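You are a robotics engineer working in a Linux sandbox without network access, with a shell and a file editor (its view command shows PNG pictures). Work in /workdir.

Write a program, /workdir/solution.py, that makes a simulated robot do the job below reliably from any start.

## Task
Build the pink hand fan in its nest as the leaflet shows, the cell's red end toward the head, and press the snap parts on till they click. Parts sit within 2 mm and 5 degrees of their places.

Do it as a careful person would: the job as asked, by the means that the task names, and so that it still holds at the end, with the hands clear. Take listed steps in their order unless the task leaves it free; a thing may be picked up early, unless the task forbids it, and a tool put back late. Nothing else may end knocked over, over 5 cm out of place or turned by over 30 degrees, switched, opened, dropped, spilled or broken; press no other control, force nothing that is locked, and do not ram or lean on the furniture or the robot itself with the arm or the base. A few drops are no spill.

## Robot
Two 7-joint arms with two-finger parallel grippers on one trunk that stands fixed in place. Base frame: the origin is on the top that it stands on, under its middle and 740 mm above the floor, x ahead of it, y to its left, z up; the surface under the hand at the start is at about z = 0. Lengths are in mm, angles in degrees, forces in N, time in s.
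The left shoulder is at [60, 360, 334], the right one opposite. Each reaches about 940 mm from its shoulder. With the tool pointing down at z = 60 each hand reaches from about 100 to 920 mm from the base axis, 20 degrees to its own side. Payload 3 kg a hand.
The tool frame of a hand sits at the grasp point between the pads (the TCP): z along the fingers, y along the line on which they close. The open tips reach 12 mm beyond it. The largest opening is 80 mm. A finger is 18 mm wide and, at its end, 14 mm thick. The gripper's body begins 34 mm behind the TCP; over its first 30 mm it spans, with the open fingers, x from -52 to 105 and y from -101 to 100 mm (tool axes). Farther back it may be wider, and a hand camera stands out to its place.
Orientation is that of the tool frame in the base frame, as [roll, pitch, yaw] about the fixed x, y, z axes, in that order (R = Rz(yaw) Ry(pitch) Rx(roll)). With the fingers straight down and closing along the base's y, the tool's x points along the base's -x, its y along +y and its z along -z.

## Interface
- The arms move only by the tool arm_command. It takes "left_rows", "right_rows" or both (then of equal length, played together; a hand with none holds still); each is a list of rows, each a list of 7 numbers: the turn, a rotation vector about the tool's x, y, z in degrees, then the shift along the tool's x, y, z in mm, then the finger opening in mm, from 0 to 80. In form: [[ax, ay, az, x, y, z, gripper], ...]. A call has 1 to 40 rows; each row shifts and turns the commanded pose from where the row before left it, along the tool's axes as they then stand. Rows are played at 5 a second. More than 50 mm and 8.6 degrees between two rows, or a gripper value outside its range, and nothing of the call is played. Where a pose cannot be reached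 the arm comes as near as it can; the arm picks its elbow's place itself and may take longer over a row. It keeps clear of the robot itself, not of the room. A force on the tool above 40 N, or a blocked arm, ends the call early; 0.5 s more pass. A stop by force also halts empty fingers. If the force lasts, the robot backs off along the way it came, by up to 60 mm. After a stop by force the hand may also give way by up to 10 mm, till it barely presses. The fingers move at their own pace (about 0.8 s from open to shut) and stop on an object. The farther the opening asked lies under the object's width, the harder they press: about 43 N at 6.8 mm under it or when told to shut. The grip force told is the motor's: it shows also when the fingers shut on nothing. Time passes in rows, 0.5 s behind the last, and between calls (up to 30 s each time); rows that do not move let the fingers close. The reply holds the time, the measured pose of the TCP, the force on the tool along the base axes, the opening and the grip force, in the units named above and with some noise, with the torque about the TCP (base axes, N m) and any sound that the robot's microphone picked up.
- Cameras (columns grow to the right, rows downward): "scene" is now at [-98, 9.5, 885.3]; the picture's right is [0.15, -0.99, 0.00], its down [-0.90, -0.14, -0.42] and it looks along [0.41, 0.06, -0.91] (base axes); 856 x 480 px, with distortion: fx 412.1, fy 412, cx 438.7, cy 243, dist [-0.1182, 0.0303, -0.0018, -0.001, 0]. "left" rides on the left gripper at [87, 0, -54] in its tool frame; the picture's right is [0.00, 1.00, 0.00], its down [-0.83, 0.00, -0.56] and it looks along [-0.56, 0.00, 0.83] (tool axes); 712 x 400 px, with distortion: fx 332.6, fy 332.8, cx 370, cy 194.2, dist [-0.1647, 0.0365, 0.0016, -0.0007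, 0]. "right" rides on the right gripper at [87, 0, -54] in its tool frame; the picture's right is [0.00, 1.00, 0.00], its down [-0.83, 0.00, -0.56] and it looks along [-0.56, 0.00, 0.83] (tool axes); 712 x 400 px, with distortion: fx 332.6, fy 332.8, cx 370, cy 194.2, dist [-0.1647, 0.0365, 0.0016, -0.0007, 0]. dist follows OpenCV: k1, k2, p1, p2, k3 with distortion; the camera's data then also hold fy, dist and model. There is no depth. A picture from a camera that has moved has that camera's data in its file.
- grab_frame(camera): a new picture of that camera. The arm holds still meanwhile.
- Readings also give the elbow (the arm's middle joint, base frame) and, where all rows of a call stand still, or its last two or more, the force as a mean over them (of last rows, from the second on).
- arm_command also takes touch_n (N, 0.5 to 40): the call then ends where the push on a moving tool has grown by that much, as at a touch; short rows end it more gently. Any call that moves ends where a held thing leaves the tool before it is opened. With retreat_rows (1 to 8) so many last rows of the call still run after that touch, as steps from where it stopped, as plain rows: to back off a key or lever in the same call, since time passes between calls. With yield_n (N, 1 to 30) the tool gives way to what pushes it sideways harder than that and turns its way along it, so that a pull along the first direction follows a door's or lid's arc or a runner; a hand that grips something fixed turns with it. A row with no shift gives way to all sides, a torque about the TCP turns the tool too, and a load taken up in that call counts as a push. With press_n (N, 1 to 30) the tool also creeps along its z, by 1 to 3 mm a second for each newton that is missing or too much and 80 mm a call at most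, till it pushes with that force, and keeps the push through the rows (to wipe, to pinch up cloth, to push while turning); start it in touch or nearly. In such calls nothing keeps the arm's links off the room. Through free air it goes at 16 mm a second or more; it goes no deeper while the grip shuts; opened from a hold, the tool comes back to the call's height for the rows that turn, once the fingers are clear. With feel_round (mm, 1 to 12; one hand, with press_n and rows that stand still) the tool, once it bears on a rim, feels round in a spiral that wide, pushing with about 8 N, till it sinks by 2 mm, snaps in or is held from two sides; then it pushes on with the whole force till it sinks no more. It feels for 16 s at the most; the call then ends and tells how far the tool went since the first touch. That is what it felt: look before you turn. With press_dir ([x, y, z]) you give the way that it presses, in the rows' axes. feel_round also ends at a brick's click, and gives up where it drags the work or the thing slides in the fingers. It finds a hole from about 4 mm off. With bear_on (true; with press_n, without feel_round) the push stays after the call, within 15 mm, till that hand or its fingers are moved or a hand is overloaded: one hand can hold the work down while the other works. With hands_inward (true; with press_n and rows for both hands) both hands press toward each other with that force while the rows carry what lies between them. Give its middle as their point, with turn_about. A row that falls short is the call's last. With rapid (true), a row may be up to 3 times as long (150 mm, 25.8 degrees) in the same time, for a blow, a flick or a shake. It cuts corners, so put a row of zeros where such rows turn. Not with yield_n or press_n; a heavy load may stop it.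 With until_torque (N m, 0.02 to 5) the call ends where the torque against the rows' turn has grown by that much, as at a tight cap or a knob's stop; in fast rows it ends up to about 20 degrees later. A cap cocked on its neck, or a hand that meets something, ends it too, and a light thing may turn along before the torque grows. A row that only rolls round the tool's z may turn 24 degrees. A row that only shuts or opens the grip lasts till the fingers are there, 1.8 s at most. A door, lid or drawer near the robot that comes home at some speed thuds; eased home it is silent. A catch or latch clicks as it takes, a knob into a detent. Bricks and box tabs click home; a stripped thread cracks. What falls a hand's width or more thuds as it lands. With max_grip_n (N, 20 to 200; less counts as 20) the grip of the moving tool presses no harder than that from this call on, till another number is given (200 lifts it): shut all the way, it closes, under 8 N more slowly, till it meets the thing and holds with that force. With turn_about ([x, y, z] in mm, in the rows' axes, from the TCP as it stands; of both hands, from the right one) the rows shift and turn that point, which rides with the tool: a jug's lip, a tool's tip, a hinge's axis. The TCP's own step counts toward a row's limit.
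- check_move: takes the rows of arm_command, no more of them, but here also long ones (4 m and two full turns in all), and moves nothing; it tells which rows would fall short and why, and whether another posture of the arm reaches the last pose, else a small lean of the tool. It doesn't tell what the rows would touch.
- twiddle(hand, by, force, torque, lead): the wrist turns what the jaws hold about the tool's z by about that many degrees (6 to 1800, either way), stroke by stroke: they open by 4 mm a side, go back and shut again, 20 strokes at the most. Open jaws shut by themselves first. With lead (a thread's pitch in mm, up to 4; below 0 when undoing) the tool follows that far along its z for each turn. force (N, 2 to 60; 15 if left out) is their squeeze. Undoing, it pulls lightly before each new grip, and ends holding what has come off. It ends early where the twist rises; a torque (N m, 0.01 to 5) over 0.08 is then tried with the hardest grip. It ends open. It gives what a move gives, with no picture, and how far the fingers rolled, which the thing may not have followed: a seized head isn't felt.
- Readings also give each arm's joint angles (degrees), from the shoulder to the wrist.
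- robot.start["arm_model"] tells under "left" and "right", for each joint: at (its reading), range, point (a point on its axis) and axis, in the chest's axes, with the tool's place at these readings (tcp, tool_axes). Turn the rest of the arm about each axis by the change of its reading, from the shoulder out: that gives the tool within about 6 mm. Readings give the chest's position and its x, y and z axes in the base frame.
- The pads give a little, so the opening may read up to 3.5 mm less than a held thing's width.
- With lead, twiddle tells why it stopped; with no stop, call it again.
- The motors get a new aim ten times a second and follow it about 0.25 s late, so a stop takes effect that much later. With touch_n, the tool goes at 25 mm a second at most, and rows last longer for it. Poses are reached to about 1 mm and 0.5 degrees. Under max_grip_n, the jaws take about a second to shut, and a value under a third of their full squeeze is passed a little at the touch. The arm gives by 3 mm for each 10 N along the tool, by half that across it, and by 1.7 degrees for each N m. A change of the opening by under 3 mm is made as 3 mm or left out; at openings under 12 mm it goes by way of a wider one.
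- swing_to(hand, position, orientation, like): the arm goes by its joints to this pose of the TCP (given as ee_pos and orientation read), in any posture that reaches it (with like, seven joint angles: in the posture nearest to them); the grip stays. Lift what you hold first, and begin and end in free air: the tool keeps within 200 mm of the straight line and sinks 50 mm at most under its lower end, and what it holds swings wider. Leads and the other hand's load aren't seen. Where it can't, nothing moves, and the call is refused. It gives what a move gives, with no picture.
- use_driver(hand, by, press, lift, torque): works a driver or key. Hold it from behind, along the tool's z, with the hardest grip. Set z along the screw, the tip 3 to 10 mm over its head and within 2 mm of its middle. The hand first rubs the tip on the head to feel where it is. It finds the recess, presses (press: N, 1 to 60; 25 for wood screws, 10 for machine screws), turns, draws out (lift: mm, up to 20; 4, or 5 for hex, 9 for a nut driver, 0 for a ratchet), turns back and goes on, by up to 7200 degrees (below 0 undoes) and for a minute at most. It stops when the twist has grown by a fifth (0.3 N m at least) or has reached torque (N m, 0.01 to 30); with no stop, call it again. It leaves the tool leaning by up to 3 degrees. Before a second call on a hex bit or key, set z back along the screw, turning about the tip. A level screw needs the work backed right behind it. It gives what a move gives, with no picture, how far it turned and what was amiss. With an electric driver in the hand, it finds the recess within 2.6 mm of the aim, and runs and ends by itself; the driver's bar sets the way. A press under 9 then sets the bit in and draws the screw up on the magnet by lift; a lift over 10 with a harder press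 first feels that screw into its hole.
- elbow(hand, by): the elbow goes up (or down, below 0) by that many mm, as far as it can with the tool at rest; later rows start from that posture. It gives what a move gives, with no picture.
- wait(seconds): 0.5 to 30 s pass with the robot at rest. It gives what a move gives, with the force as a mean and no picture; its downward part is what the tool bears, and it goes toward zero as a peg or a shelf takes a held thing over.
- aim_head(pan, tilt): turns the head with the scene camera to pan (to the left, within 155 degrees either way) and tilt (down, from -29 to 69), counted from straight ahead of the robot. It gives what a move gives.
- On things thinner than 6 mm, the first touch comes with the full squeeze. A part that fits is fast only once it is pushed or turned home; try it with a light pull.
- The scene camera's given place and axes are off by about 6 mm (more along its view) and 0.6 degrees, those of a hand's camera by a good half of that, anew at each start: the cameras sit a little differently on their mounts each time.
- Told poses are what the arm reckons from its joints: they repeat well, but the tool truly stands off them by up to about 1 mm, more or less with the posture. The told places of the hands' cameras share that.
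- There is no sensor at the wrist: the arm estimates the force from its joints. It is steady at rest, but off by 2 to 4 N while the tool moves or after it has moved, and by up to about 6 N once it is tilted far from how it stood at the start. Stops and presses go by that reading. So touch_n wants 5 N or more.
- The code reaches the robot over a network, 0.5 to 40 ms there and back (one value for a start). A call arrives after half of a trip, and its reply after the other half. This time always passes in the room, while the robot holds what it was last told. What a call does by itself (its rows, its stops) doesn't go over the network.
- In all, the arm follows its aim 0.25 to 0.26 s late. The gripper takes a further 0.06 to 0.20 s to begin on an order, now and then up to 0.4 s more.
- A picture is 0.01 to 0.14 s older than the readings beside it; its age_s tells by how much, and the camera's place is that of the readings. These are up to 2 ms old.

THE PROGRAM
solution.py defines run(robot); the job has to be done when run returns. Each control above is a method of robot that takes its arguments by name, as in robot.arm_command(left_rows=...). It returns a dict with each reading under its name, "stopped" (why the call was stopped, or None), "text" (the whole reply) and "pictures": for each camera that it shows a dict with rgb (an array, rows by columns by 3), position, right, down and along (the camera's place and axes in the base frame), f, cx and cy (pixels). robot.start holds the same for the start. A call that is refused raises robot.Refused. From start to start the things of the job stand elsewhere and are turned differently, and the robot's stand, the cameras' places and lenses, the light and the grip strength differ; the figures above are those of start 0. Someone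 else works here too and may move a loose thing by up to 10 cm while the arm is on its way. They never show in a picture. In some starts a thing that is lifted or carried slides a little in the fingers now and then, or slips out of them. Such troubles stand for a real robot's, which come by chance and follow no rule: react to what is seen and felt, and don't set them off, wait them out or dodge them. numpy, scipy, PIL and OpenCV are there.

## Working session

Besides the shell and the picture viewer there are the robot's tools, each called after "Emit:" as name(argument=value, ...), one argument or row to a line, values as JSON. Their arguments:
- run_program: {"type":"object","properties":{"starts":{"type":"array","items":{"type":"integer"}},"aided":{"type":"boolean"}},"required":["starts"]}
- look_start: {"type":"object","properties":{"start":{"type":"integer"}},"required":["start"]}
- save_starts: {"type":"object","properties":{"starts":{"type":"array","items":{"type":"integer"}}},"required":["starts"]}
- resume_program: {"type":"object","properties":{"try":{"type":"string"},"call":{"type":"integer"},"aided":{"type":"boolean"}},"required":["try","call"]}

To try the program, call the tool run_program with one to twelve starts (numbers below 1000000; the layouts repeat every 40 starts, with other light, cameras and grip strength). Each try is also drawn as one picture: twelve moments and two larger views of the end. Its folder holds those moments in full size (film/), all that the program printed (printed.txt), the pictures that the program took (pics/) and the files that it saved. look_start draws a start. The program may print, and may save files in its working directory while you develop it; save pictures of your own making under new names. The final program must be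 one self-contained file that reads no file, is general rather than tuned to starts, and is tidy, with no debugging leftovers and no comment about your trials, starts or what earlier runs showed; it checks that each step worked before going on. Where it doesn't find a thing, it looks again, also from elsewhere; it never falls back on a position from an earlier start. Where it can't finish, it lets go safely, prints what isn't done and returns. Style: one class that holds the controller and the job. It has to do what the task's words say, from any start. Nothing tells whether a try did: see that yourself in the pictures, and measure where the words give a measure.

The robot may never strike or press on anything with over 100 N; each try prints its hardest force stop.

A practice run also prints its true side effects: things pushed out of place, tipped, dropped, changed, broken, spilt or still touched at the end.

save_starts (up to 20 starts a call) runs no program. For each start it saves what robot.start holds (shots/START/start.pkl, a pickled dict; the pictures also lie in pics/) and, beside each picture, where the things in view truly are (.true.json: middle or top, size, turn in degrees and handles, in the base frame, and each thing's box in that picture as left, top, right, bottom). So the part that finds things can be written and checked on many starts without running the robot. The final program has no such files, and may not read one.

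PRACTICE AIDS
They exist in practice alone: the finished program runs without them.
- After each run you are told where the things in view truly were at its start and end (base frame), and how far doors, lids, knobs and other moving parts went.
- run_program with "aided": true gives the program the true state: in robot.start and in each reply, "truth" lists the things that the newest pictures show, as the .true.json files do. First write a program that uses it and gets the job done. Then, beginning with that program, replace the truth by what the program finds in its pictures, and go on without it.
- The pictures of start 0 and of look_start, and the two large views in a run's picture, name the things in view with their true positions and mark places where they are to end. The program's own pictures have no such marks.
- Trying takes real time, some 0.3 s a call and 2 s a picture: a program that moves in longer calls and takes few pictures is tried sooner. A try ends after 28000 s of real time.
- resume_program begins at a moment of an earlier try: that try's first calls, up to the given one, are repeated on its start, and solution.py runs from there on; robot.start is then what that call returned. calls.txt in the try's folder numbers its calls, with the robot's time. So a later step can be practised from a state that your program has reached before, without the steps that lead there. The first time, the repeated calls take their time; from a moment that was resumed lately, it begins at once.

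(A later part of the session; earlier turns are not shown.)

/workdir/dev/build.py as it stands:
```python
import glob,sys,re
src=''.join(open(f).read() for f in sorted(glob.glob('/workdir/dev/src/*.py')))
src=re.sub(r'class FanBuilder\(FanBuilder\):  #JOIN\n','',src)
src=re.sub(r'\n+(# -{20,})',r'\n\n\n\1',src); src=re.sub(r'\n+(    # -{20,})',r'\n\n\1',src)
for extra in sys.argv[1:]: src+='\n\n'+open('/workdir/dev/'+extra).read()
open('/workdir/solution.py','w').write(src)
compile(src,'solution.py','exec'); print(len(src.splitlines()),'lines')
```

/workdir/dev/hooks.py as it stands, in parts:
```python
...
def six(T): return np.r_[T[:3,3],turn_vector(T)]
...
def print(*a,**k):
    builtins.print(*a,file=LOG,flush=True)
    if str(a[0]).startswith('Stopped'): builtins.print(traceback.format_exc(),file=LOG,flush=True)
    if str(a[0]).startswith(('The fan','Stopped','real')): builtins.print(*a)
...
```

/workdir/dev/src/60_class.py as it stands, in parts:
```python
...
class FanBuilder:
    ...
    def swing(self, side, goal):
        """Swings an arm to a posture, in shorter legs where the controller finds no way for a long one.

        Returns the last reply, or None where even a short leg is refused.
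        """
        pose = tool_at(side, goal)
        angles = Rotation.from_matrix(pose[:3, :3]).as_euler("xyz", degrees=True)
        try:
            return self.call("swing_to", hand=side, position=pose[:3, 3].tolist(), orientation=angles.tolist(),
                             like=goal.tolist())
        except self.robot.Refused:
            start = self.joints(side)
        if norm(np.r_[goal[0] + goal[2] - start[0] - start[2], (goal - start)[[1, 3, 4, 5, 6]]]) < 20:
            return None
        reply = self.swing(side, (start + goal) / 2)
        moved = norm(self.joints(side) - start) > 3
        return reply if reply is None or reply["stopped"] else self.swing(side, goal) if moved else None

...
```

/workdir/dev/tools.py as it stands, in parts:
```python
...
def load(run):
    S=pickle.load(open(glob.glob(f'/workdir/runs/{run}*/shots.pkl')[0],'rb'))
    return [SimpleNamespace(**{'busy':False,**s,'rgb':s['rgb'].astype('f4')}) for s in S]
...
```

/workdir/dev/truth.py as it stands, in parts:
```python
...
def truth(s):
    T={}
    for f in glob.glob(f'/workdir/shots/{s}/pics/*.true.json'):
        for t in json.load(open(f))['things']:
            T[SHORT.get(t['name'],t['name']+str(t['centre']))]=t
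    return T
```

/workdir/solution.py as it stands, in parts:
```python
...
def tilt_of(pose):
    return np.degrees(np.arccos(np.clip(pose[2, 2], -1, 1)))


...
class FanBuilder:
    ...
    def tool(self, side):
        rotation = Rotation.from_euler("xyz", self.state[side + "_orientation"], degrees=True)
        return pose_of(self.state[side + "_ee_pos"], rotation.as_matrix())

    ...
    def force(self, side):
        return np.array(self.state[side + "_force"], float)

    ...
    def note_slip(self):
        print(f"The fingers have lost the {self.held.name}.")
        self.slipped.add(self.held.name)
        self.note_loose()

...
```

Emit:
run_program(
  starts=[2018,2058,2024,2025,2026,2027,2028,2029,2030,2031,2032,2033],
)

```text
start 2018: the program ran to its end; ended at 558 s after 441 calls; force stops 1, the hardest at 48 N; side effects: none; picture: runs/046_start2018/film.png
truly, at the start (base frame, mm): fan back shell middle [513.0, 301.0, 10.0], turned 26.0 degrees; small fan motor middle [415.0, -170.0, 13.0], turned -100.0 degrees; switch board middle [310.0, -355.0, 10.0], turned -134.0 degrees; six-bladed rotor middle [499.0, -385.0, 7.0], turned 152.0 degrees; front guard middle [315.0, 312.0, 16.0], turned -98.0 degrees; guard badge middle [424.0, -279.0, 5.0], turned 8.0 degrees; rechargeable cell middle [322.0, -446.0, 9.0], turned -16.0 degrees; handle shell middle [155.0, -123.0, 9.0], turned -170.0 degrees; push button middle [410.0, -392.0, 5.0], turned 124.0 degrees; hand fan leaflet middle [627.0, -70.0, 133.0], turned -90.0 degrees; unfinished fan middle [381.0, -563.0, 34.0], turned -93.0 degrees; unfinished fan middle [466.0, -647.0, 34.0], turned -87.0 degrees; unfinished fan middle [291.0, -649.0, 34.0], turned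 -85.0 degrees; unfinished fan middle [466.0, -728.0, 34.0], turned -92.0 degrees; unfinished fan middle [291.0, -722.0, 34.0], turned -94.0 degrees; cell rest middle [288.0, -235.0, 9.0], turned -90.0 degrees
truly, at the end (base frame, mm): fan back shell middle [354.0, -69.0, 20.0], turned -90.0 degrees; six-bladed rotor middle [414.0, -69.0, 37.0], turned -149.0 degrees; front guard middle [414.0, -69.0, 40.0], turned -117.0 degrees; guard badge middle [414.0, -69.0, 53.0], turned 28.0 degrees; rechargeable cell middle [288.0, -70.0, 24.0], turned -90.0 degrees; handle shell middle [305.0, -70.0, 29.0], turned -90.0 degrees; push button middle [346.0, -69.0, 43.0], turned 124.0 degrees
The fan is built.

start 2058: the program ran to its end; ended at 576 s after 456 calls; force stops 0; side effects: none; picture: runs/046_start2058/film.png
truly, at the start (base frame, mm): fan back shell middle [513.0, 301.0, 10.0], turned 26.0 degrees; small fan motor middle [415.0, -170.0, 13.0], turned -100.0 degrees; switch board middle [310.0, -355.0, 10.0], turned -134.0 degrees; six-bladed rotor middle [499.0, -386.0, 7.0], turned 152.0 degrees; front guard middle [315.0, 312.0, 16.0], turned -98.0 degrees; guard badge middle [424.0, -279.0, 5.0], turned 8.0 degrees; rechargeable cell middle [322.0, -446.0, 9.0], turned -16.0 degrees; handle shell middle [155.0, -123.0, 9.0], turned -170.0 degrees; push button middle [410.0, -392.0, 5.0], turned 124.0 degrees; hand fan leaflet middle [627.0, -70.0, 133.0], turned -90.0 degrees; unfinished fan middle [381.0, -563.0, 34.0], turned -93.0 degrees; unfinished fan middle [466.0, -648.0, 34.0], turned -87.0 degrees; unfinished fan middle [291.0, -649.0, 34.0], turned -85.0 degrees; cell rest middle [288.0, -235.0, 9.0],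 turned -90.0 degrees; unfinished fan middle [466.0, -728.0, 34.0], turned -92.0 degrees; unfinished fan middle [291.0, -722.0, 34.0], turned -94.0 degrees
truly, at the end (base frame, mm): fan back shell middle [354.0, -70.0, 20.0], turned -90.0 degrees; six-bladed rotor middle [414.0, -70.0, 37.0], turned -151.0 degrees; front guard middle [414.0, -70.0, 40.0], turned -138.0 degrees; guard badge middle [414.0, -70.0, 53.0], turned 28.0 degrees; rechargeable cell middle [288.0, -70.0, 24.0], turned -90.0 degrees; handle shell middle [305.0, -70.0, 29.0], turned -90.0 degrees; push button middle [345.0, -70.0, 42.0], turned 124.0 degrees
The fan is built.

start 2024: the program ran to its end; ended at 579 s after 445 calls; force stops 0; side effects: none; picture: runs/046_start2024/film.png
truly, at the start (base frame, mm): fan back shell middle [299.0, 273.0, 10.0], turned -83.0 degrees; small fan motor middle [166.0, -115.0, 13.0], turned 106.0 degrees; switch board middle [308.0, -251.0, 10.0], turned 131.0 degrees; motor clamp ring middle [115.0, 44.0, 5.0], turned -153.0 degrees; six-bladed rotor middle [422.0, -45.0, 7.0], turned 117.0 degrees; front guard middle [491.0, 475.0, 16.0], turned -93.0 degrees; guard badge middle [217.0, -257.0, 5.0], turned -108.0 degrees; rechargeable cell middle [199.0, 80.0, 9.0], turned -178.0 degrees; handle shell middle [300.0, 497.0, 9.0], turned 139.0 degrees; push button middle [426.0, -222.0, 5.0], turned 144.0 degrees; hand fan leaflet middle [623.0, 116.0, 133.0], turned -90.0 degrees; cell rest middle [288.0, -35.0, 9.0], turned -90.0 degrees; unfinished fan middle [381.0, -363.0, 34.0], turned -93.0 degrees; unfinished fan middle [466.0, -447.0, 34.0], turned -87.0 degrees
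truly, at the end (base frame, mm): fan back shell middle [354.0, 130.0, 20.0], turned -90.0 degrees; six-bladed rotor middle [413.0, 130.0, 37.0], turned 148.0 degrees; front guard middle [414.0, 130.0, 40.0], turned -113.0 degrees; guard badge middle [414.0, 130.0, 53.0], turned -8.0 degrees; rechargeable cell middle [288.0, 130.0, 24.0], turned -90.0 degrees; handle shell middle [305.0, 130.0, 29.0], turned -90.0 degrees; push button middle [346.0, 130.0, 43.0], turned 124.0 degrees
The fan is built.

start 2025: the program ran to its end; ended at 552 s after 439 calls; force stops 0; side effects: none; picture: runs/046_start2025/film.png
truly, at the start (base frame, mm): fan back shell middle [358.0, 191.0, 10.0], turned -86.0 degrees; small fan motor middle [130.0, -263.0, 13.0], turned -141.0 degrees; switch board middle [208.0, 170.0, 10.0], turned -58.0 degrees; motor clamp ring middle [563.0, -244.0, 5.0], turned 42.0 degrees; six-bladed rotor middle [146.0, -56.0, 7.0], turned -12.0 degrees; front guard middle [522.0, 414.0, 16.0], turned -87.0 degrees; guard badge middle [307.0, -348.0, 5.0], turned 127.0 degrees; rechargeable cell middle [327.0, -66.0, 9.0], turned 109.0 degrees; handle shell middle [287.0, 329.0, 9.0], turned -87.0 degrees; push button middle [404.0, -271.0, 5.0], turned -164.0 degrees; hand fan leaflet middle [600.0, 45.0, 133.0], turned -93.0 degrees; cell rest middle [288.0, -135.0, 9.0], turned -90.0 degrees
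truly, at the end (base frame, mm): fan back shell middle [354.0, 30.0, 20.0], turned -90.0 degrees; switch board middle [342.0, 29.0, 34.0], turned -91.0 degrees; six-bladed rotor middle [414.0, 30.0, 37.0], turned 150.0 degrees; front guard middle [414.0, 29.0, 40.0], turned -127.0 degrees; guard badge middle [414.0, 29.0, 53.0], turned 146.0 degrees; rechargeable cell middle [288.0, 30.0, 24.0], turned -90.0 degrees; handle shell middle [305.0, 30.0, 29.0], turned -90.0 degrees; push button middle [346.0, 29.0, 43.0], turned -124.0 degrees
The fan is built.

start 2026: the program ran to its end; ended at 496 s after 417 calls; force stops 0; side effects: none; picture: runs/046_start2026/film.png
truly, at the start (base frame, mm): fan back shell middle [368.0, 74.0, 10.0], turned -88.0 degrees; small fan motor middle [380.0, -231.0, 13.0], turned 59.0 degrees; switch board middle [468.0, -272.0, 10.0], turned 148.0 degrees; motor clamp ring middle [568.0, -427.0, 5.0], turned 113.0 degrees; six-bladed rotor middle [468.0, -375.0, 7.0], turned -160.0 degrees; front guard middle [492.0, 293.0, 16.0], turned 173.0 degrees; guard badge middle [307.0, -420.0, 5.0], turned 56.0 degrees; rechargeable cell middle [198.0, -106.0, 14.0], turned -93.0 degrees; handle shell middle [198.0, 221.0, 9.0], turned -95.0 degrees; push button middle [196.0, -147.0, 5.0], turned -30.0 degrees; hand fan leaflet middle [617.0, -2.0, 133.0], turned -88.0 degrees; unfinished fan middle [381.0, -563.0, 34.0], turned -93.0 degrees; unfinished fan middle [466.0, -648.0, 34.0], turned -87.0 degrees; cell rest middle [288.0, -235.0, 9.0], turned -90.0 degrees; unfinished fan middle [291.0, -649.0, 34.0], turned -85.0 degrees; unfinished fan middle [466.0, -728.0, 34.0], turned -92.0 degrees
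truly, at the end (base frame, mm): fan back shell middle [353.0, -69.0, 20.0], turned -90.0 degrees; switch board middle [342.0, -69.0, 34.0], turned -90.0 degrees; motor clamp ring middle [413.0, -69.0, 24.0], turned 153.0 degrees; six-bladed rotor middle [413.0, -69.0, 37.0], turned -89.0 degrees; front guard middle [413.0, -69.0, 40.0], turned 173.0 degrees; guard badge middle [413.0, -69.0, 53.0], turned -144.0 degrees; handle shell middle [305.0, -70.0, 29.0], turned -90.0 degrees; push button middle [346.0, -69.0, 43.0], turned 90.0 degrees
The fan is built.

start 2027: the program ran to its end; ended at 701 s after 532 calls; force stops 0; side effects: none; picture: runs/046_start2027/film.png
truly, at the start (base frame, mm): fan back shell middle [336.0, 606.0, 10.0], turned 82.0 degrees; small fan motor middle [170.0, 468.0, 13.0], turned -98.0 degrees; switch board middle [262.0, 237.0, 14.0], turned 73.0 degrees; motor clamp ring middle [355.0, 16.0, 5.0], turned -71.0 degrees; six-bladed rotor middle [556.0, 118.0, 7.0], turned -12.0 degrees; front guard middle [508.0, 816.0, 16.0], turned 53.0 degrees; guard badge middle [166.0, 140.0, 5.0], turned 108.0 degrees; rechargeable cell middle [339.0, 379.0, 19.0], turned -176.0 degrees; handle shell middle [156.0, 691.0, 9.0], turned -168.0 degrees; push button middle [347.0, 247.0, 5.0], turned -170.0 degrees; unfinished fan middle [466.0, -148.0, 34.0], turned -87.0 degrees; unfinished fan middle [381.0, -63.0, 34.0], turned -93.0 degrees; hand fan leaflet middle [627.0, 430.0, 133.0], turned -90.0 degrees; unfinished fan middle [466.0, -228.0, 34.0], turned -92.0 degrees
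truly, at the end (base frame, mm): fan back shell middle [354.0, 431.0, 20.0], turned -90.0 degrees; switch board middle [342.0, 431.0, 34.0], turned -90.0 degrees; motor clamp ring middle [414.0, 431.0, 24.0], turned 9.0 degrees; six-bladed rotor middle [413.0, 431.0, 37.0], turned 35.0 degrees; front guard middle [414.0, 431.0, 40.0], turned 13.0 degrees; guard badge middle [414.0, 431.0, 53.0], turned 68.0 degrees; handle shell middle [305.0, 430.0, 29.0], turned -90.0 degrees; push button middle [346.0, 431.0, 43.0], turned 50.0 degrees
The fingers have lost the cell.
The fan is built.

start 2028: the program ran to its end; ended at 760 s after 598 calls; force stops 0; side effects: none; picture: runs/046_start2028/film.png
truly, at the start (base frame, mm): fan back shell middle [359.0, 306.0, 10.0], turned -175.0 degrees; small fan motor middle [389.0, -145.0, 13.0], turned -129.0 degrees; switch board middle [388.0, 30.0, 20.0], turned -29.0 degrees; motor clamp ring middle [131.0, 18.0, 5.0], turned 164.0 degrees; six-bladed rotor middle [300.0, -313.0, 7.0], turned -87.0 degrees; front guard middle [493.0, 377.0, 16.0], turned 74.0 degrees; guard badge middle [394.0, -82.0, 5.0], turned -180.0 degrees; rechargeable cell middle [109.0, -257.0, 9.0], turned -90.0 degrees; handle shell middle [152.0, 233.0, 9.0], turned 26.0 degrees; push button middle [460.0, -149.0, 5.0], turned -3.0 degrees; hand fan leaflet middle [627.0, 30.0, 133.0], turned -90.0 degrees; unfinished fan middle [381.0, -463.0, 34.0], turned -93.0 degrees; cell rest middle [288.0, -135.0, 9.0], turned -90.0 degrees; unfinished fan middle [466.0, -548.0, 34.0], turned -87.0 degrees
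truly, at the end (base frame, mm): fan back shell middle [354.0, 30.0, 20.0], turned -90.0 degrees; six-bladed rotor middle [413.0, 30.0, 37.0], turned -29.0 degrees; front guard middle [414.0, 29.0, 40.0], turned -10.0 degrees; guard badge middle [414.0, 29.0, 53.0], turned 120.0 degrees; rechargeable cell middle [288.0, 30.0, 24.0], turned -91.0 degrees; handle shell middle [305.0, 30.0, 29.0], turned -90.0 degrees; push button middle [346.0, 30.0, 43.0], turned 15.0 degrees
The fingers have lost the back shell.
The fingers have lost the rotor.
The fingers have lost the front guard.
The fan is built.

start 2029: the program ran to its end; ended at 588 s after 490 calls; force stops 0; side effects: none; picture: runs/046_start2029/film.png
truly, at the start (base frame, mm): fan back shell middle [229.0, 160.0, 10.0], turned -94.0 degrees; small fan motor middle [397.0, 159.0, 13.0], turned 178.0 degrees; switch board middle [336.0, 3.0, 20.0], turned 32.0 degrees; motor clamp ring middle [398.0, -193.0, 5.0], turned -58.0 degrees; six-bladed rotor middle [341.0, -349.0, 7.0], turned 11.0 degrees; front guard middle [485.0, 328.0, 16.0], turned 160.0 degrees; guard badge middle [158.0, -221.0, 5.0], turned -22.0 degrees; rechargeable cell middle [435.0, -7.0, 19.0], turned -24.0 degrees; handle shell middle [302.0, 306.0, 9.0], turned -19.0 degrees; push button middle [212.0, -284.0, 5.0], turned 18.0 degrees; hand fan leaflet middle [627.0, 30.0, 133.0], turned -90.0 degrees; unfinished fan middle [381.0, -463.0, 34.0], turned -93.0 degrees; unfinished fan middle [466.0, -548.0, 34.0], turned -87.0 degrees; cell rest middle [288.0, -135.0, 9.0], turned -90.0 degrees; unfinished fan middle [291.0, -549.0, 34.0], turned -85.0 degrees
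truly, at the end (base frame, mm): fan back shell middle [354.0, 29.0, 20.0], turned -90.0 degrees; switch board middle [342.0, 30.0, 34.0], turned -90.0 degrees; motor clamp ring middle [414.0, 29.0, 24.0], turned -38.0 degrees; six-bladed rotor middle [414.0, 29.0, 37.0], turned 90.0 degrees; front guard middle [414.0, 29.0, 40.0], turned 100.0 degrees; guard badge middle [414.0, 29.0, 53.0], turned 25.0 degrees; handle shell middle [305.0, 30.0, 29.0], turned -90.0 degrees; push button middle [346.0, 29.0, 43.0], turned 138.0 degrees
The fingers have lost the badge.
The fan is built.

start 2030: the program ran to its end; ended at 583 s after 348 calls; force stops 0; side effects: none; picture: runs/046_start2030/film.png
truly, at the start (base frame, mm): fan back shell middle [313.0, 295.0, 10.0], turned -90.0 degrees; switch board middle [267.0, -243.0, 10.0], turned -28.0 degrees; motor clamp ring middle [367.0, -191.0, 5.0], turned 55.0 degrees; six-bladed rotor middle [219.0, -269.0, 7.0], turned -67.0 degrees; front guard middle [320.0, 547.0, 16.0], turned 104.0 degrees; guard badge middle [154.0, 39.0, 5.0], turned -160.0 degrees; rechargeable cell middle [453.0, 3.0, 9.0], turned 148.0 degrees; handle shell middle [290.0, 402.0, 9.0], turned -75.0 degrees; push button middle [431.0, -67.0, 5.0], turned -94.0 degrees; hand fan leaflet middle [617.0, 89.0, 133.0], turned -88.0 degrees; cell rest middle [288.0, -35.0, 9.0], turned -90.0 degrees; unfinished fan middle [381.0, -363.0, 34.0], turned -93.0 degrees; unfinished fan middle [466.0, -448.0, 34.0], turned -87.0 degrees
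truly, at the end (base frame, mm): fan back shell middle [353.0, 130.0, 20.0], turned -90.0 degrees; small fan motor middle [293.0, -69.0, 18.0], turned 32.0 degrees; switch board middle [347.0, -271.0, 10.0], turned -39.0 degrees; motor clamp ring middle [367.0, -191.0, 5.0], turned 55.0 degrees; six-bladed rotor middle [219.0, -269.0, 7.0], turned -67.0 degrees; front guard middle [412.0, 480.0, 16.0], turned 83.0 degrees; guard badge middle [154.0, 39.0, 5.0], turned -160.0 degrees; rechargeable cell middle [435.0, -116.0, 9.0], turned 135.0 degrees; handle shell middle [290.0, 402.0, 9.0], turned -75.0 degrees; push button middle [431.0, -67.0, 5.0], turned -94.0 degrees
The fingers have lost the motor.
Stopped: the motor can't be reached. Not fitted: motor, clamp ring, rotor, front guard, badge, cell, switch board, handle shell, push button.

start 2031: the program ran to its end; ended at 508 s after 412 calls; force stops 0; side effects: none; picture: runs/046_start2031/film.png
truly, at the start (base frame, mm): fan back shell middle [235.0, 191.0, 10.0], turned 78.0 degrees; small fan motor middle [394.0, -91.0, 13.0], turned 146.0 degrees; switch board middle [378.0, -273.0, 10.0], turned 130.0 degrees; motor clamp ring middle [98.0, -179.0, 5.0], turned 162.0 degrees; six-bladed rotor middle [439.0, -297.0, 7.0], turned -18.0 degrees; front guard middle [609.0, 357.0, 16.0], turned -163.0 degrees; guard badge middle [231.0, -308.0, 5.0], turned 144.0 degrees; rechargeable cell middle [294.0, -278.0, 9.0], turned -177.0 degrees; handle shell middle [327.0, 316.0, 9.0], turned 83.0 degrees; push button middle [161.0, -169.0, 5.0], turned 5.0 degrees; hand fan leaflet middle [627.0, 30.0, 133.0], turned -90.0 degrees; unfinished fan middle [466.0, -547.0,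 34.0], turned -87.0 degrees; unfinished fan middle [381.0, -463.0, 34.0], turned -93.0 degrees; unfinished fan middle [466.0, -628.0, 34.0], turned -92.0 degrees; unfinished fan middle [291.0, -549.0, 34.0], turned -85.0 degrees; unfinished fan middle [291.0, -622.0, 34.0], turned -94.0 degrees
truly, at the end (base frame, mm): fan back shell middle [354.0, 30.0, 20.0], turned -90.0 degrees; switch board middle [342.0, 30.0, 34.0], turned -91.0 degrees; motor clamp ring middle [414.0, 30.0, 24.0], turned -102.0 degrees; six-bladed rotor middle [413.0, 30.0, 37.0], turned -29.0 degrees; front guard middle [414.0, 30.0, 40.0], turned -123.0 degrees; guard badge middle [414.0, 30.0, 53.0], turned -96.0 degrees; handle shell middle [305.0, 30.0, 29.0], turned -90.0 degrees; push button middle [346.0, 30.0, 43.0], turned 85.0 degrees
The fan is built.

start 2032: the program ran to its end; ended at 434 s after 253 calls; force stops 1, the hardest at 40 N; side effects: none; picture: runs/046_start2032/film.png
truly, at the start (base frame, mm): fan back shell middle [364.0, 175.0, 10.0], turned -174.0 degrees; small fan motor middle [259.0, 164.0, 13.0], turned -64.0 degrees; switch board middle [323.0, -295.0, 10.0], turned 0.0 degrees; motor clamp ring middle [12.0, -80.0, 5.0], turned -75.0 degrees; six-bladed rotor middle [381.0, -409.0, 7.0], turned 151.0 degrees; front guard middle [372.0, 383.0, 16.0], turned 127.0 degrees; guard badge middle [397.0, -130.0, 5.0], turned -131.0 degrees; rechargeable cell middle [266.0, -370.0, 9.0], turned -106.0 degrees; handle shell middle [232.0, 328.0, 9.0], turned -154.0 degrees; push button middle [245.0, -297.0, 5.0], turned 176.0 degrees; hand fan leaflet middle [550.0, 39.0, 133.0], turned -91.0 degrees; unfinished fan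 middle [331.0, -513.0, 34.0], turned -93.0 degrees; unfinished fan middle [416.0, -597.0, 34.0], turned -87.0 degrees; unfinished fan middle [416.0, -678.0, 34.0], turned -92.0 degrees
truly, at the end (base frame, mm): fan back shell middle [289.0, 162.0, 26.0], turned 49.0 degrees; small fan motor middle [260.0, 164.0, 13.0], turned -64.0 degrees; switch board middle [323.0, -295.0, 10.0], turned 0.0 degrees; motor clamp ring middle [12.0, -80.0, 5.0], turned -75.0 degrees; six-bladed rotor middle [381.0, -409.0, 7.0], turned 151.0 degrees; front guard middle [372.0, 383.0, 16.0], turned 127.0 degrees; guard badge middle [412.0, -220.0, 5.0], turned -151.0 degrees; rechargeable cell middle [266.0, -370.0, 9.0], turned -106.0 degrees; handle shell middle [232.0, 328.0, 9.0], turned -154.0 degrees; push button middle [245.0, -297.0, 5.0], turned 176.0 degrees
The fingers have lost the back shell.
The fingers have lost the back shell.
Stopped: the back shell would not go into its place. Not fitted: back shell, motor, clamp ring, rotor, front guard, badge, cell, switch board, handle shell, push button.

start 2033: the program ran to its end; ended at 492 s after 410 calls; force stops 0; side effects: none; picture: runs/046_start2033/film.png
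truly, at the start (base frame, mm): fan back shell middle [122.0, 91.0, 10.0], turned -2.0 degrees; small fan motor middle [278.0, 46.0, 13.0], turned -86.0 degrees; switch board middle [322.0, -434.0, 10.0], turned -174.0 degrees; motor clamp ring middle [396.0, -232.0, 5.0], turned 19.0 degrees; six-bladed rotor middle [528.0, -384.0, 7.0], turned -106.0 degrees; front guard middle [404.0, 88.0, 16.0], turned -87.0 degrees; guard badge middle [477.0, -231.0, 5.0], turned -108.0 degrees; rechargeable cell middle [210.0, -264.0, 14.0], turned -5.0 degrees; handle shell middle [309.0, 168.0, 9.0], turned -9.0 degrees; hand fan leaflet middle [627.0, -70.0, 133.0], turned -90.0 degrees; unfinished fan middle [381.0, -563.0, 34.0], turned -93.0 degrees; unfinished fan middle [466.0, -647.0, 34.0], turned -87.0 degrees; unfinished fan middle [291.0, -649.0, 34.0], turned -85.0 degrees; unfinished fan middle [466.0, -728.0, 34.0], turned -92.0 degrees; unfinished fan middle [291.0, -722.0, 34.0], turned -94.0 degrees; cell rest middle [213.0, -237.0, 9.0], turned -105.0 degrees
truly, at the end (base frame, mm): fan back shell middle [354.0, -70.0, 20.0], turned -90.0 degrees; six-bladed rotor middle [414.0, -69.0, 37.0], turned -32.0 degrees; front guard middle [414.0, -70.0, 40.0], turned -126.0 degrees; guard badge middle [414.0, -70.0, 53.0], turned -88.0 degrees; rechargeable cell middle [288.0, -70.0, 24.0], turned -89.0 degrees; handle shell middle [305.0, -70.0, 29.0], turned -90.0 degrees; push button middle [346.0, -70.0, 43.0], turned -18.0 degrees
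The fan is built.
```

```bash
cd /workdir; mkdir -p keep/src_046; cp dev/src/*.py keep/src_046/; cat > dev/sheet.py <<'E'
"""sheet.py RUN START [FIRST [COUNT [SCALE]]]: contact sheet of the program's pictures"""
import cv2,numpy as np,json,glob,sys
a=sys.argv; F=sorted(glob.glob(f'/workdir/runs/{a[1]}_start{a[2]}/pics/*.png'),key=lambda f:int(f.split('/')[-1].split('_')[0]))
if len(a)<4: print([f.split('/')[-1][:-4] for f in F]); sys.exit()
if ',' in a[3]: F=[f for f in F if str(int(f.split('/')[-1].split('_')[0])) in a[3].split(',')]
else: F=[f for f in F if int(f.split('/')[-1].split('_')[0])>=int(a[3])][:int(a[4])]
cols=int(a[5]) if a[5:] else 4; w=1424//cols; h=w*400//712; im=[]
for f in F:
    p=cv2.resize(cv2.imread(f),(w,h),interpolation=cv2.INTER_AREA); c=json.load(open(f[:-4]+'.json'))
    cv2.putText(p,f.split('/')[-1][:-4]+str([round(x) for x in c['position']]),(3,13),0,.45,(0,255,255),1); im.append(p)
im+=[0*im[0]]*(-len(im)%cols); cv2.imwrite('/tmp/a.png',np.vstack([np.hstack(im[i:i+cols]) for i in range(0,len(im),cols)]))
E
python dev/sheet.py 046 2030; python dev/sheet.py 046 2032;  python dev/sheet.py 046 2030 100 28; cp /tmp/a.png /tmp/b.png; python dev/sheet.py 046 2032 44 28
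```

```text
['000_scene', '000_left', '000_right', '008_left', '012_left', '015_left', '019_left', '024_left', '029_right', '032_right', '036_right', '040_right', '043_right', '047_scene', '053_right', '081_left', '086_left', '097_right', '106_right', '112_right', '132_scene', '136_left', '140_left', '145_left', '162_left', '186_left', '194_left', '203_left', '206_scene', '209_left', '212_left', '217_left', '221_right', '226_left', '232_right', '247_left', '253_right', '257_left', '262_left', '265_left', '269_left', '272_left', '275_left', '280_left', '304_left', '307_scene', '310_left', '313_left', '316_left', '321_left', '325_right', '329_left', '335_right', '348_left', '351_left', '356_left', '359_left', '363_left', '366_left', '369_left', '371_scene', '374_left', '377_left', '381_left', '384_left', '387_left']
['000_scene', '000_left', '000_right', '006_left', '010_left', '013_left', '017_left', '020_left', '027_right', '030_right', '036_right', '040_right', '044_right', '048_scene', '055_right', '080_right', '085_right', '096_left', '101_left', '112_right', '128_right', '132_scene', '138_right', '143_right', '163_right', '169_right', '185_right', '197_right', '213_left', '225_left', '240_right', '252_right', '271_right', '276_right']
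```

View /tmp/b.png

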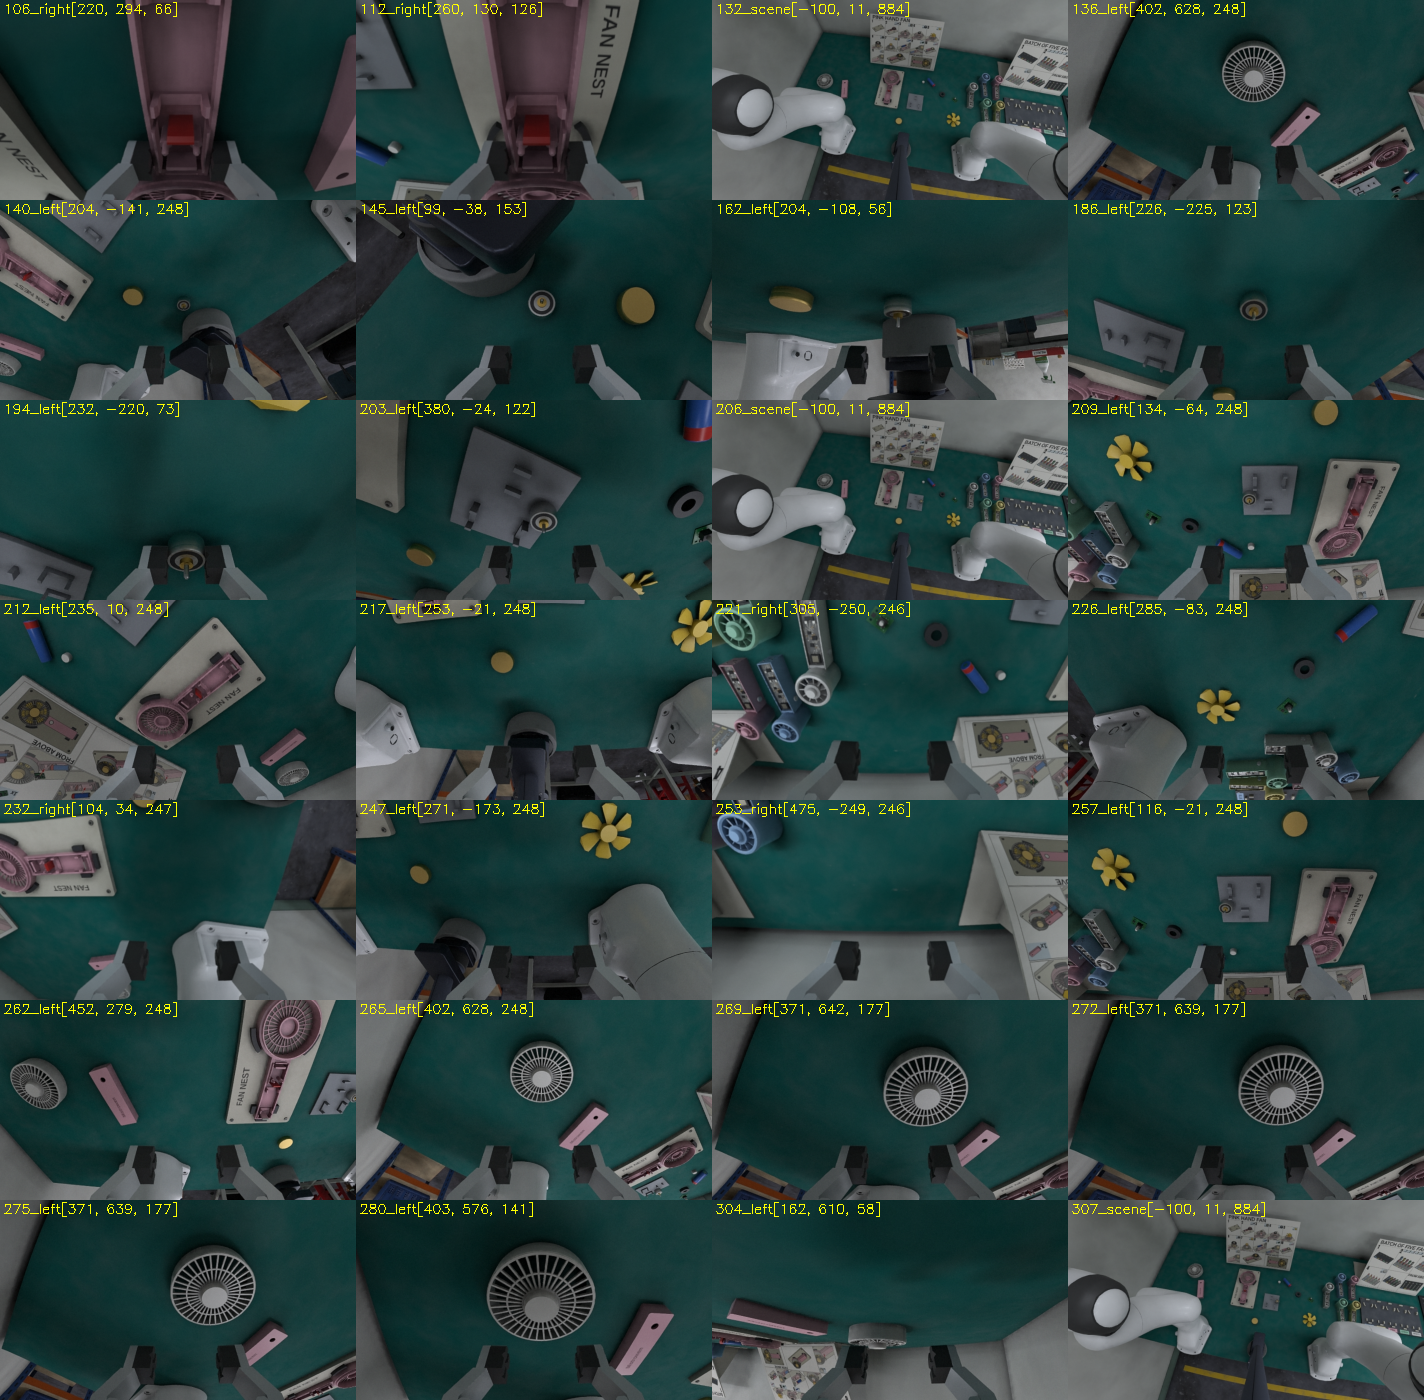

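View /tmp/a.png

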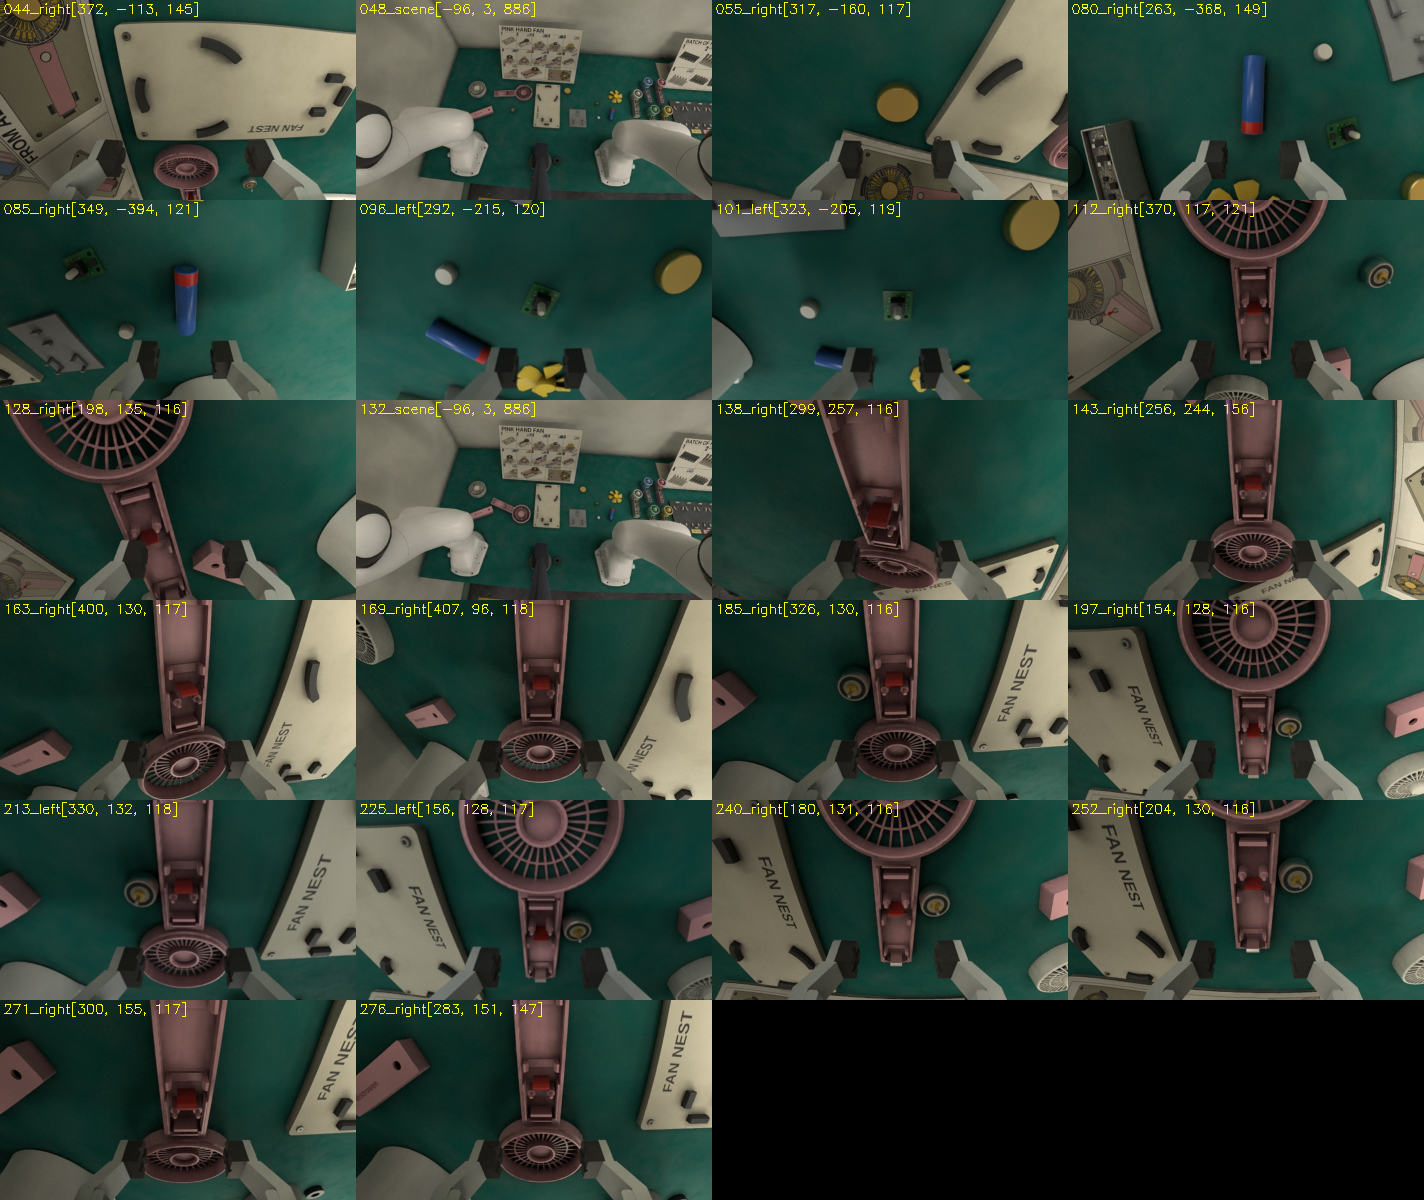

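```bash
cd /workdir; cat dev/hooks.py | head -150; cat dev/sm; for f in runs/0[234]*/log.txt; do n=$(grep -a -c -i "slip" $f); [ $n -gt 0 ] && echo -n "$(basename $(dirname $f)):$n "; done; echo; sed -n '/^LOOKS = {/,/^TURNS/p' solution.py; sed -n '/^MODELS = {/,/^}/p' solution.py
```

```text
import pickle,time,traceback
np.set_printoptions(suppress=True,linewidth=200,precision=2)
def six(T): return np.r_[T[:3,3],turn_vector(T)]
TN={'fan back shell':'back shell','small fan motor':'motor','motor clamp ring':'clamp ring','six-bladed rotor':'rotor','front guard':'front guard','guard badge':'badge','rechargeable cell':'cell','switch board':'switch board','handle shell':'handle shell','push button':'push button','hand fan leaflet':'leaflet','cell rest':'cell rest'}
import builtins
LOG=open('log.txt','w')
def print(*a,**k):
    builtins.print(*a,file=LOG,flush=True)
    if str(a[0]).startswith('Stopped'): builtins.print(traceback.format_exc(),file=LOG,flush=True)
    if str(a[0]).startswith(('The fan','Stopped','real')): builtins.print(*a)
FOLLOW=[]; follow0=follow
def follow(*a):
    r=follow0(*a); FOLLOW.append(r.max()); return r
class Dev(FanBuilder):
    def __init__(s,robot):
        super().__init__(robot); s.shots=[]; s.truth={}; s.note(robot.start); s.tag=''; s.n=0; s.pressing=False; s.log=None
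    def note(s,r):
        for t in r.get('truth') or []: s.truth[TN.get(t['name'],t['name'])]=t
    def call(s,c,**a):
        try: r=super().call(c,**a)
        except s.robot.Refused as e:
            print('  REFUSED',c,a.get('hand'),np.round(a.get('position',0)),np.round(s.joints(a['hand'])).astype(int).tolist() if 'hand' in a else '',np.round(a.get('like',0)).astype(int).tolist(),str(e)[:30]); raise
        s.note(r); s.n+=1
        if c=='swing_to' and (r['stopped'] or np.abs(s.joints(a['hand'])-a['like']).max()>8): print('  swing',a['hand'],np.round(a['position']),np.round(a['like']),np.round(s.joints(a['hand'])-a['like']),r['stopped'])
        if s.pressing and c=='arm_command': side=[k for k in SIDES if k+'_rows' in a][0]; s.plog.append('%.1f/%.0f'%((s.tool(side)-s.goal)[2,3],s.force(side)[2]))
        if r.get('heard') and not s.pressing: print('  HEARD',r['heard'],s.n)
        if r.get('stopped') and 'as much as was asked' not in r['stopped']: print('  STOP',s.n,c,r['stopped'][:200])
        if 'feel_round' in a: print('  FEEL',r['stopped'])
        return r
    def snap(s,cam):
        v=super().snap(cam); d=dict(vars(v)); d['rgb']=np.clip(v.rgb,0,255).astype('u1'); d['tag']=s.tag; d['mount']=s.mount[cam]
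        if cam in SIDES: d['tool']=s.tool(cam); d['w']=s.state[cam+'_grip_width']
        d.update(truth=dict(s.truth),nest=s.nest,fan=s.fan,built=list(s.built),places=dict(s.places),held=s.held and {k:v for k,v in vars(s.held).items() if k!='view'},time=s.state['time'],flat=np.packbits(s.flat),room=[solid(b.corners) for b in s.room],leaflet=s.leaflet,nest_for=dict(s.nest_for),joints={k:s.joints(k) for k in SIDES}); s.shots.append(d); return v
    def route(s,side,goal,refused):
        t=time.process_time(); p=super().route(side,goal,refused); t=time.process_time()-t
        if p is None or len(p)>2 or t>1: print('  route',side,np.round(tool_at(side,goal)[:3,3]),None if p is None else len(p),len(refused),round(t,1))
        return p
    def calibrate(s,side):
        s.tag='nest'; super().calibrate(side); print('calib',side,six(s.mount[side]),six(s.nest_for[side])[[0,1,5]] if side in s.nest_for else None,s.gains[side],s.state['time'])
    def survey(s):
        s.tag='scene'; super().survey(); print('survey',s.n,' '.join(f'{n.split()[-1]}({p[0,3]:.0f},{p[1,3]:.0f})' for n,p in s.places.items()))
    def search(s,n):
        print(' search',n); r=super().search(n); print(' search ->',r); return r
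    def install(s,n): print('=====',n,s.n,s.state['time']); super().install(n)
    def hover_over(s,n,f):
        s.tag='hover '+n; return super().hover_over(n,f)
    def choose_grip(s,n,f,leaning=True):
        t=time.process_time(); g=super().choose_grip(n,f,leaning)
        if not leaning: print(' handy?',n,np.round(s.places[n][:2,3]),round(yaw_of(s.places[n])),g and (g.side,round(g.cost),g.direct)); return g
        print(' grip',n,None if g is None else (g.side,round(g.cost),'direct' if g.direct else 'aside',g.opening,round(yaw_of(g.tool@DOWN)),round(tilt_of(g.tool@DOWN)),'drawn' if g.drawn is not None else '','blind' if g.blind else '',g.sweep or '',np.round(g.posture).astype(int).tolist()),round(time.process_time()-t,1)); return g
    def fit_part(s,v,n,g):
        f=super().fit_part(v,n,g); print(' fit',n,six(f.pose)[:3],round(yaw_of(f.pose)),'tilt',round(tilt_of(f.pose)),round(f.share,2),f.count); return f
    def examine(s,v,n):
        r=super().examine(v,n)
        if not r: print(' unsure',n,n in s.places)
        return r
    def take(s,n,g):
        r=super().take(n,g); print(' take',r,s.n,s.state[g.side+'_grip_width'],s.state[g.side+'_finger_force']); return r
    def measure_grip(s,g,v):
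        s.shots[-1]['tag']='gripped '+s.held.name; was=s.held.pose; super().measure_grip(g,v); print(' gripped',six(s.held.pose@inv(was))[[0,1,2,5]],s.rel())
    def rel(s):
        t=s.truth.get(s.held.name)
        return t and ('TRUE',placed(inv(s.tool(s.held.side)),t['centre']).round(1).tolist(),t['tilt'],round(wrapped(t['yaw']+90-yaw_of(s.tool(s.held.side)@DOWN),180)))
    def glide(s,side,goal,step=20.0,**o):
        r=super().glide(side,goal,step,**o)
        if s.log is not None: s.log.append((s.tool(side)-goal)[:3,3].round(1).tolist())
        return r
    def follow_slide(s,v):
        r=super().follow_slide(v); print(' slide',r,six(s.held.pose@inv(s.held.gripped))[[0,2,4]],np.round(FOLLOW[-4:],2),s.rel()); return r
    def fit_fan(s,v):
        p=super().fit_fan(v); print(' fan',six(inv(s.nest_for[v.camera])@p@inv(s.fan))[[0,1,2,5]],six(s.fan)[[0,1,5]]); return p
    def lower(s,side,goal,*o):
        s.log=[]; h=super().lower(side,goal,*o); s.goal=goal; print(' lower',round(h,1),s.log[-3:],s.force(side),s.n); s.log=None; return h
    def press(s,side,limit,lowest,rest):
        n=s.n; s.plog=[]; s.pressing=True; super().press(side,limit,lowest,rest); s.pressing=False; print(' press',s.clicked,' '.join(s.plog),(s.tool(side)-s.goal)[:2,3])
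    def insert(s):
        s.tag='over '+s.held.name; n=s.held.name; side=s.held.side; r=super().insert()
        if r and n=='push button': s.tag='final'; s.snap(side)
        t=s.truth.get(n); print(' insert',r,t and (t['centre'],t['foot_top_z'],t['yaw'],t['tilt'])); return r
    def move_aside(s,n,**k): print('--- move aside',n,k); return super().move_aside(n,**k)
    def put_aside(s):
        n=s.held.name; s.tag='aside '+n; r=super().put_aside(); print(' aside',n,r,six(s.places[n])[[0,1,5]] if n in s.places else None); return r
def run(robot):
    x=Dev(robot); t=time.time()
    try: x.build()
    finally: pickle.dump(x.shots,open('shots.pkl','wb')); print('real',round(time.time()-t),'cpu',round(time.process_time()))
#!/bin/bash
# sm RUN: notable lines of each start
for f in /workdir/runs/$1_start*/log.txt; do echo "## $(basename $(dirname $f))"; grep -E "STOP|REFUSED|None [0-9]|unsure|search ->|False|FEEL|HEARD|^Stopped|Trace|Error" $f | grep -vE "^ press False|handy|^  swing|move aside" | sed -E 's/\((left|right) hand\)//; s/; the commanded.*//; s/\(the readings.*//; s/\] \[.*it found no.*/]/' | cut -c1-110 | uniq | head -${2:-10}; done

LOOKS = {
    "cell rest": [patch("grey white", oblong(-50, 50, -45, 45), 0, 5)],
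    "back shell": [patch("pink red", oblong(-168, -44, -17, 17), 0, 11), patch("pink", circle(48), 0, 18),
                   patch("pink grey black", circle(41), 17, 18)],
    "motor": [patch("", circle(12), 0, 14), patch("grey black brass white", circle(11.5), 13, 14),
              patch("grey black brass", circle(10), 13, 14), patch("", circle(7), 14, 15),
              patch("brass gold yellow", circle(4), 14, 17)],
    "clamp ring": [patch("black", circle(17), 0, 10), patch("mat black", circle(9), 9, 10)],
    "rotor": [("yellow gold brass", body.corners) for body in MODELS["rotor"]],
    "front guard": [patch("white grey", circle(48), 0, 23), patch("white grey black", circle(44), 22, 23),
                    patch("white", circle(14), 24, 32)],
    "badge": [patch("", circle(18), 0, 10), patch("gold brass", circle(17.5), 9, 10)],
    "cell": [("blue", MODELS["cell"][0].corners), ("red pink", MODELS["cell"][1].corners),
             *(("", placed(shift(x, 0, 9) @ turn(1, 90), level(circle(9), 0))) for x in (-32.3, 32.5))],
    "switch board": [patch("green", oblong(-20, 12, -12, 12), 0, 1.6),
                     patch("black green grey", oblong(-6, 6, -6, 6), 2, 9), patch("white grey", circle(2.5), 10, 19)],
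    "handle shell": [patch("pink", oblong(-59.5, 59.5, -17, 17), 0, 17)],
    "push button": [patch("white grey black", circle(7.5), 0, 9), patch("white grey", circle(6), 8, 9)],
}
# After what turn a thing looks the same again, and in what steps it is sought.
TURNS = {"cell rest": (180, 10), "back shell": (360, 8), "rotor": (60, 10), "cell": (360, 15),
MODELS = {
    "back shell": [prism(circle(48), 0, 14, "pink"), prism(circle(45.5), 14, 17.2, "pink", "top"),
                   prism(oblong(-168.2, -44, -17.1, 17.1), 0, 9.7, "pink", "top bottom"),
                   prism(oblong(-92.5, -89.6, -6, 6), 9.7, 18.7, "red", "top sides")],
    "motor": [prism(circle(12), 0, 13), prism(circle(11.7), 13, 14, "pale", "top crease"), dot(circle(9.75), 14),
              dot(circle(7.1), 14.02, "light"), prism(circle(3.55), 14.04, 18, "yellow"), prism(circle(1.5), 18, 25)],
    "clamp ring": [prism(circle(16.7), 0, 10, "black", "top crease"), dot(circle(7.75), 10)],
    "rotor": [prism(circle(12.5), 0, 14, "yellow", "top crease"),
              *(prism(BLADE, -0.5, 0.5, "yellow", "top bottom", shift(z=4.1, yaw=a) @ turn(0, 16.5))
                for a in range(38, 360, 60))],
    "front guard": [prism(circle(48.1), 0.3, 23.1, "light", "top bottom sides crease"),
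                    prism(circle(13.85), 24, 32, "pale", "top crease")],
    "badge": [prism(circle(17.2), 0, 10.2, "yellow", "top crease")],
    "cell": posed(shift(z=9) @ turn(1, 90), [prism(circle(9), -32.3, 22.3, "blue"), prism(circle(9), 22.3, 31.4, "red"),
                                             prism(circle(9), 31.4, 32.5, "blue", "face")]),
    "switch board": [prism(oblong(-20, 12, -12, 12), 0, 1.6, "green", "top bottom"),
                     prism(oblong(-6, 6, -6, 6), 1.6, 9.3, "black"), prism(circle(3), 9.3, 18.8, "light", "top sides"),
                     prism(oblong(-18, -12.4, -3, 3), 1.6, 2.6, "black", "top bottom"),
                     *(dot(circle(2, -15, y)[::2], 1.6) for y in (7.5, -7.5))],
    "handle shell": [prism(oblong(-59.3, 59.3, -17.1, 17.1), 0, 17.4, "pink"), dot(circle(4.5, 40.5), 17.4)],
    "push button": [prism(circle(7.5), 0.4, 8, "light", "bottom sides"), prism(circle(7.15), 8, 9, "light", "top")],
}
```

```bash
cd /workdir; for f in runs/0[234]*/log.txt; do n=$(grep -a -c "left the tool" $f); [ $n -gt 0 ] && echo -n "$(basename $(dirname $f) | sed 's/_start/\//'):$n$(grep -a -q 'The fan is built' $f || echo F) "; done; echo; python - <<'E'
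s=open('/workdir/dev/hooks.py').read()
s=s.replace("    def take(s,n,g):","""    def note_slip(s):
        print(' SLIP',s.held.name,(s.tool(s.held.side)@s.held.pose)[:3,3].round(),s.n,len(s.shots)); super().note_slip()
    def reach(s,g):
        r=super().reach(g)
        if not r: print(' reach False',(s.tool(g.side)-g.tool)[:3,3],s.force(g.side),list(s.places))
        return r
    def fit_toppled(s,v,n,g):
        f=super().fit_toppled(v,n,g)
        if f: print(' toppled',n,six(f.pose)[:3],'tilt',round(tilt_of(f.pose)),round(f.share,2),f.count)
        return f
    def take(s,n,g):""")
s=s.replace("if not r: print(' unsure',n,n in s.places)","t=s.truth.get(n)\n        if not r or n in s.slipped: print(' sure' if r else ' unsure',n,n in s.places and six(s.places[n])[:3],len(s.shots)-1,t and (t['centre'],t['tilt']))")
open('/workdir/dev/hooks.py','w').write(s)
E
python dev/build.py hooks.py
```

```text
022/44:1 022/51:3 022/53:2 024/69:2 027/125:4F 027/141:2 032/208:2 032/211:2F 032/218:2 033/217:4F 033/224:2 034/243:1F 034/249:3F 034/252:4F 034/256:6F 035/243:2F 035/249:4F 035/256:2F 036/264:4 036/265:1 036/271:1 036/272:1 037/279:2 037/282:2 038/292:2 038/294:1 038/297:2 038/299:1 041/1009:1 041/1021:2F 041/1022:4F 042/1021:1 042/1022:2 042/1053:1 042/1054:3 043/1060:2 043/1064:2 043/1073:2 
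1934 lines
```

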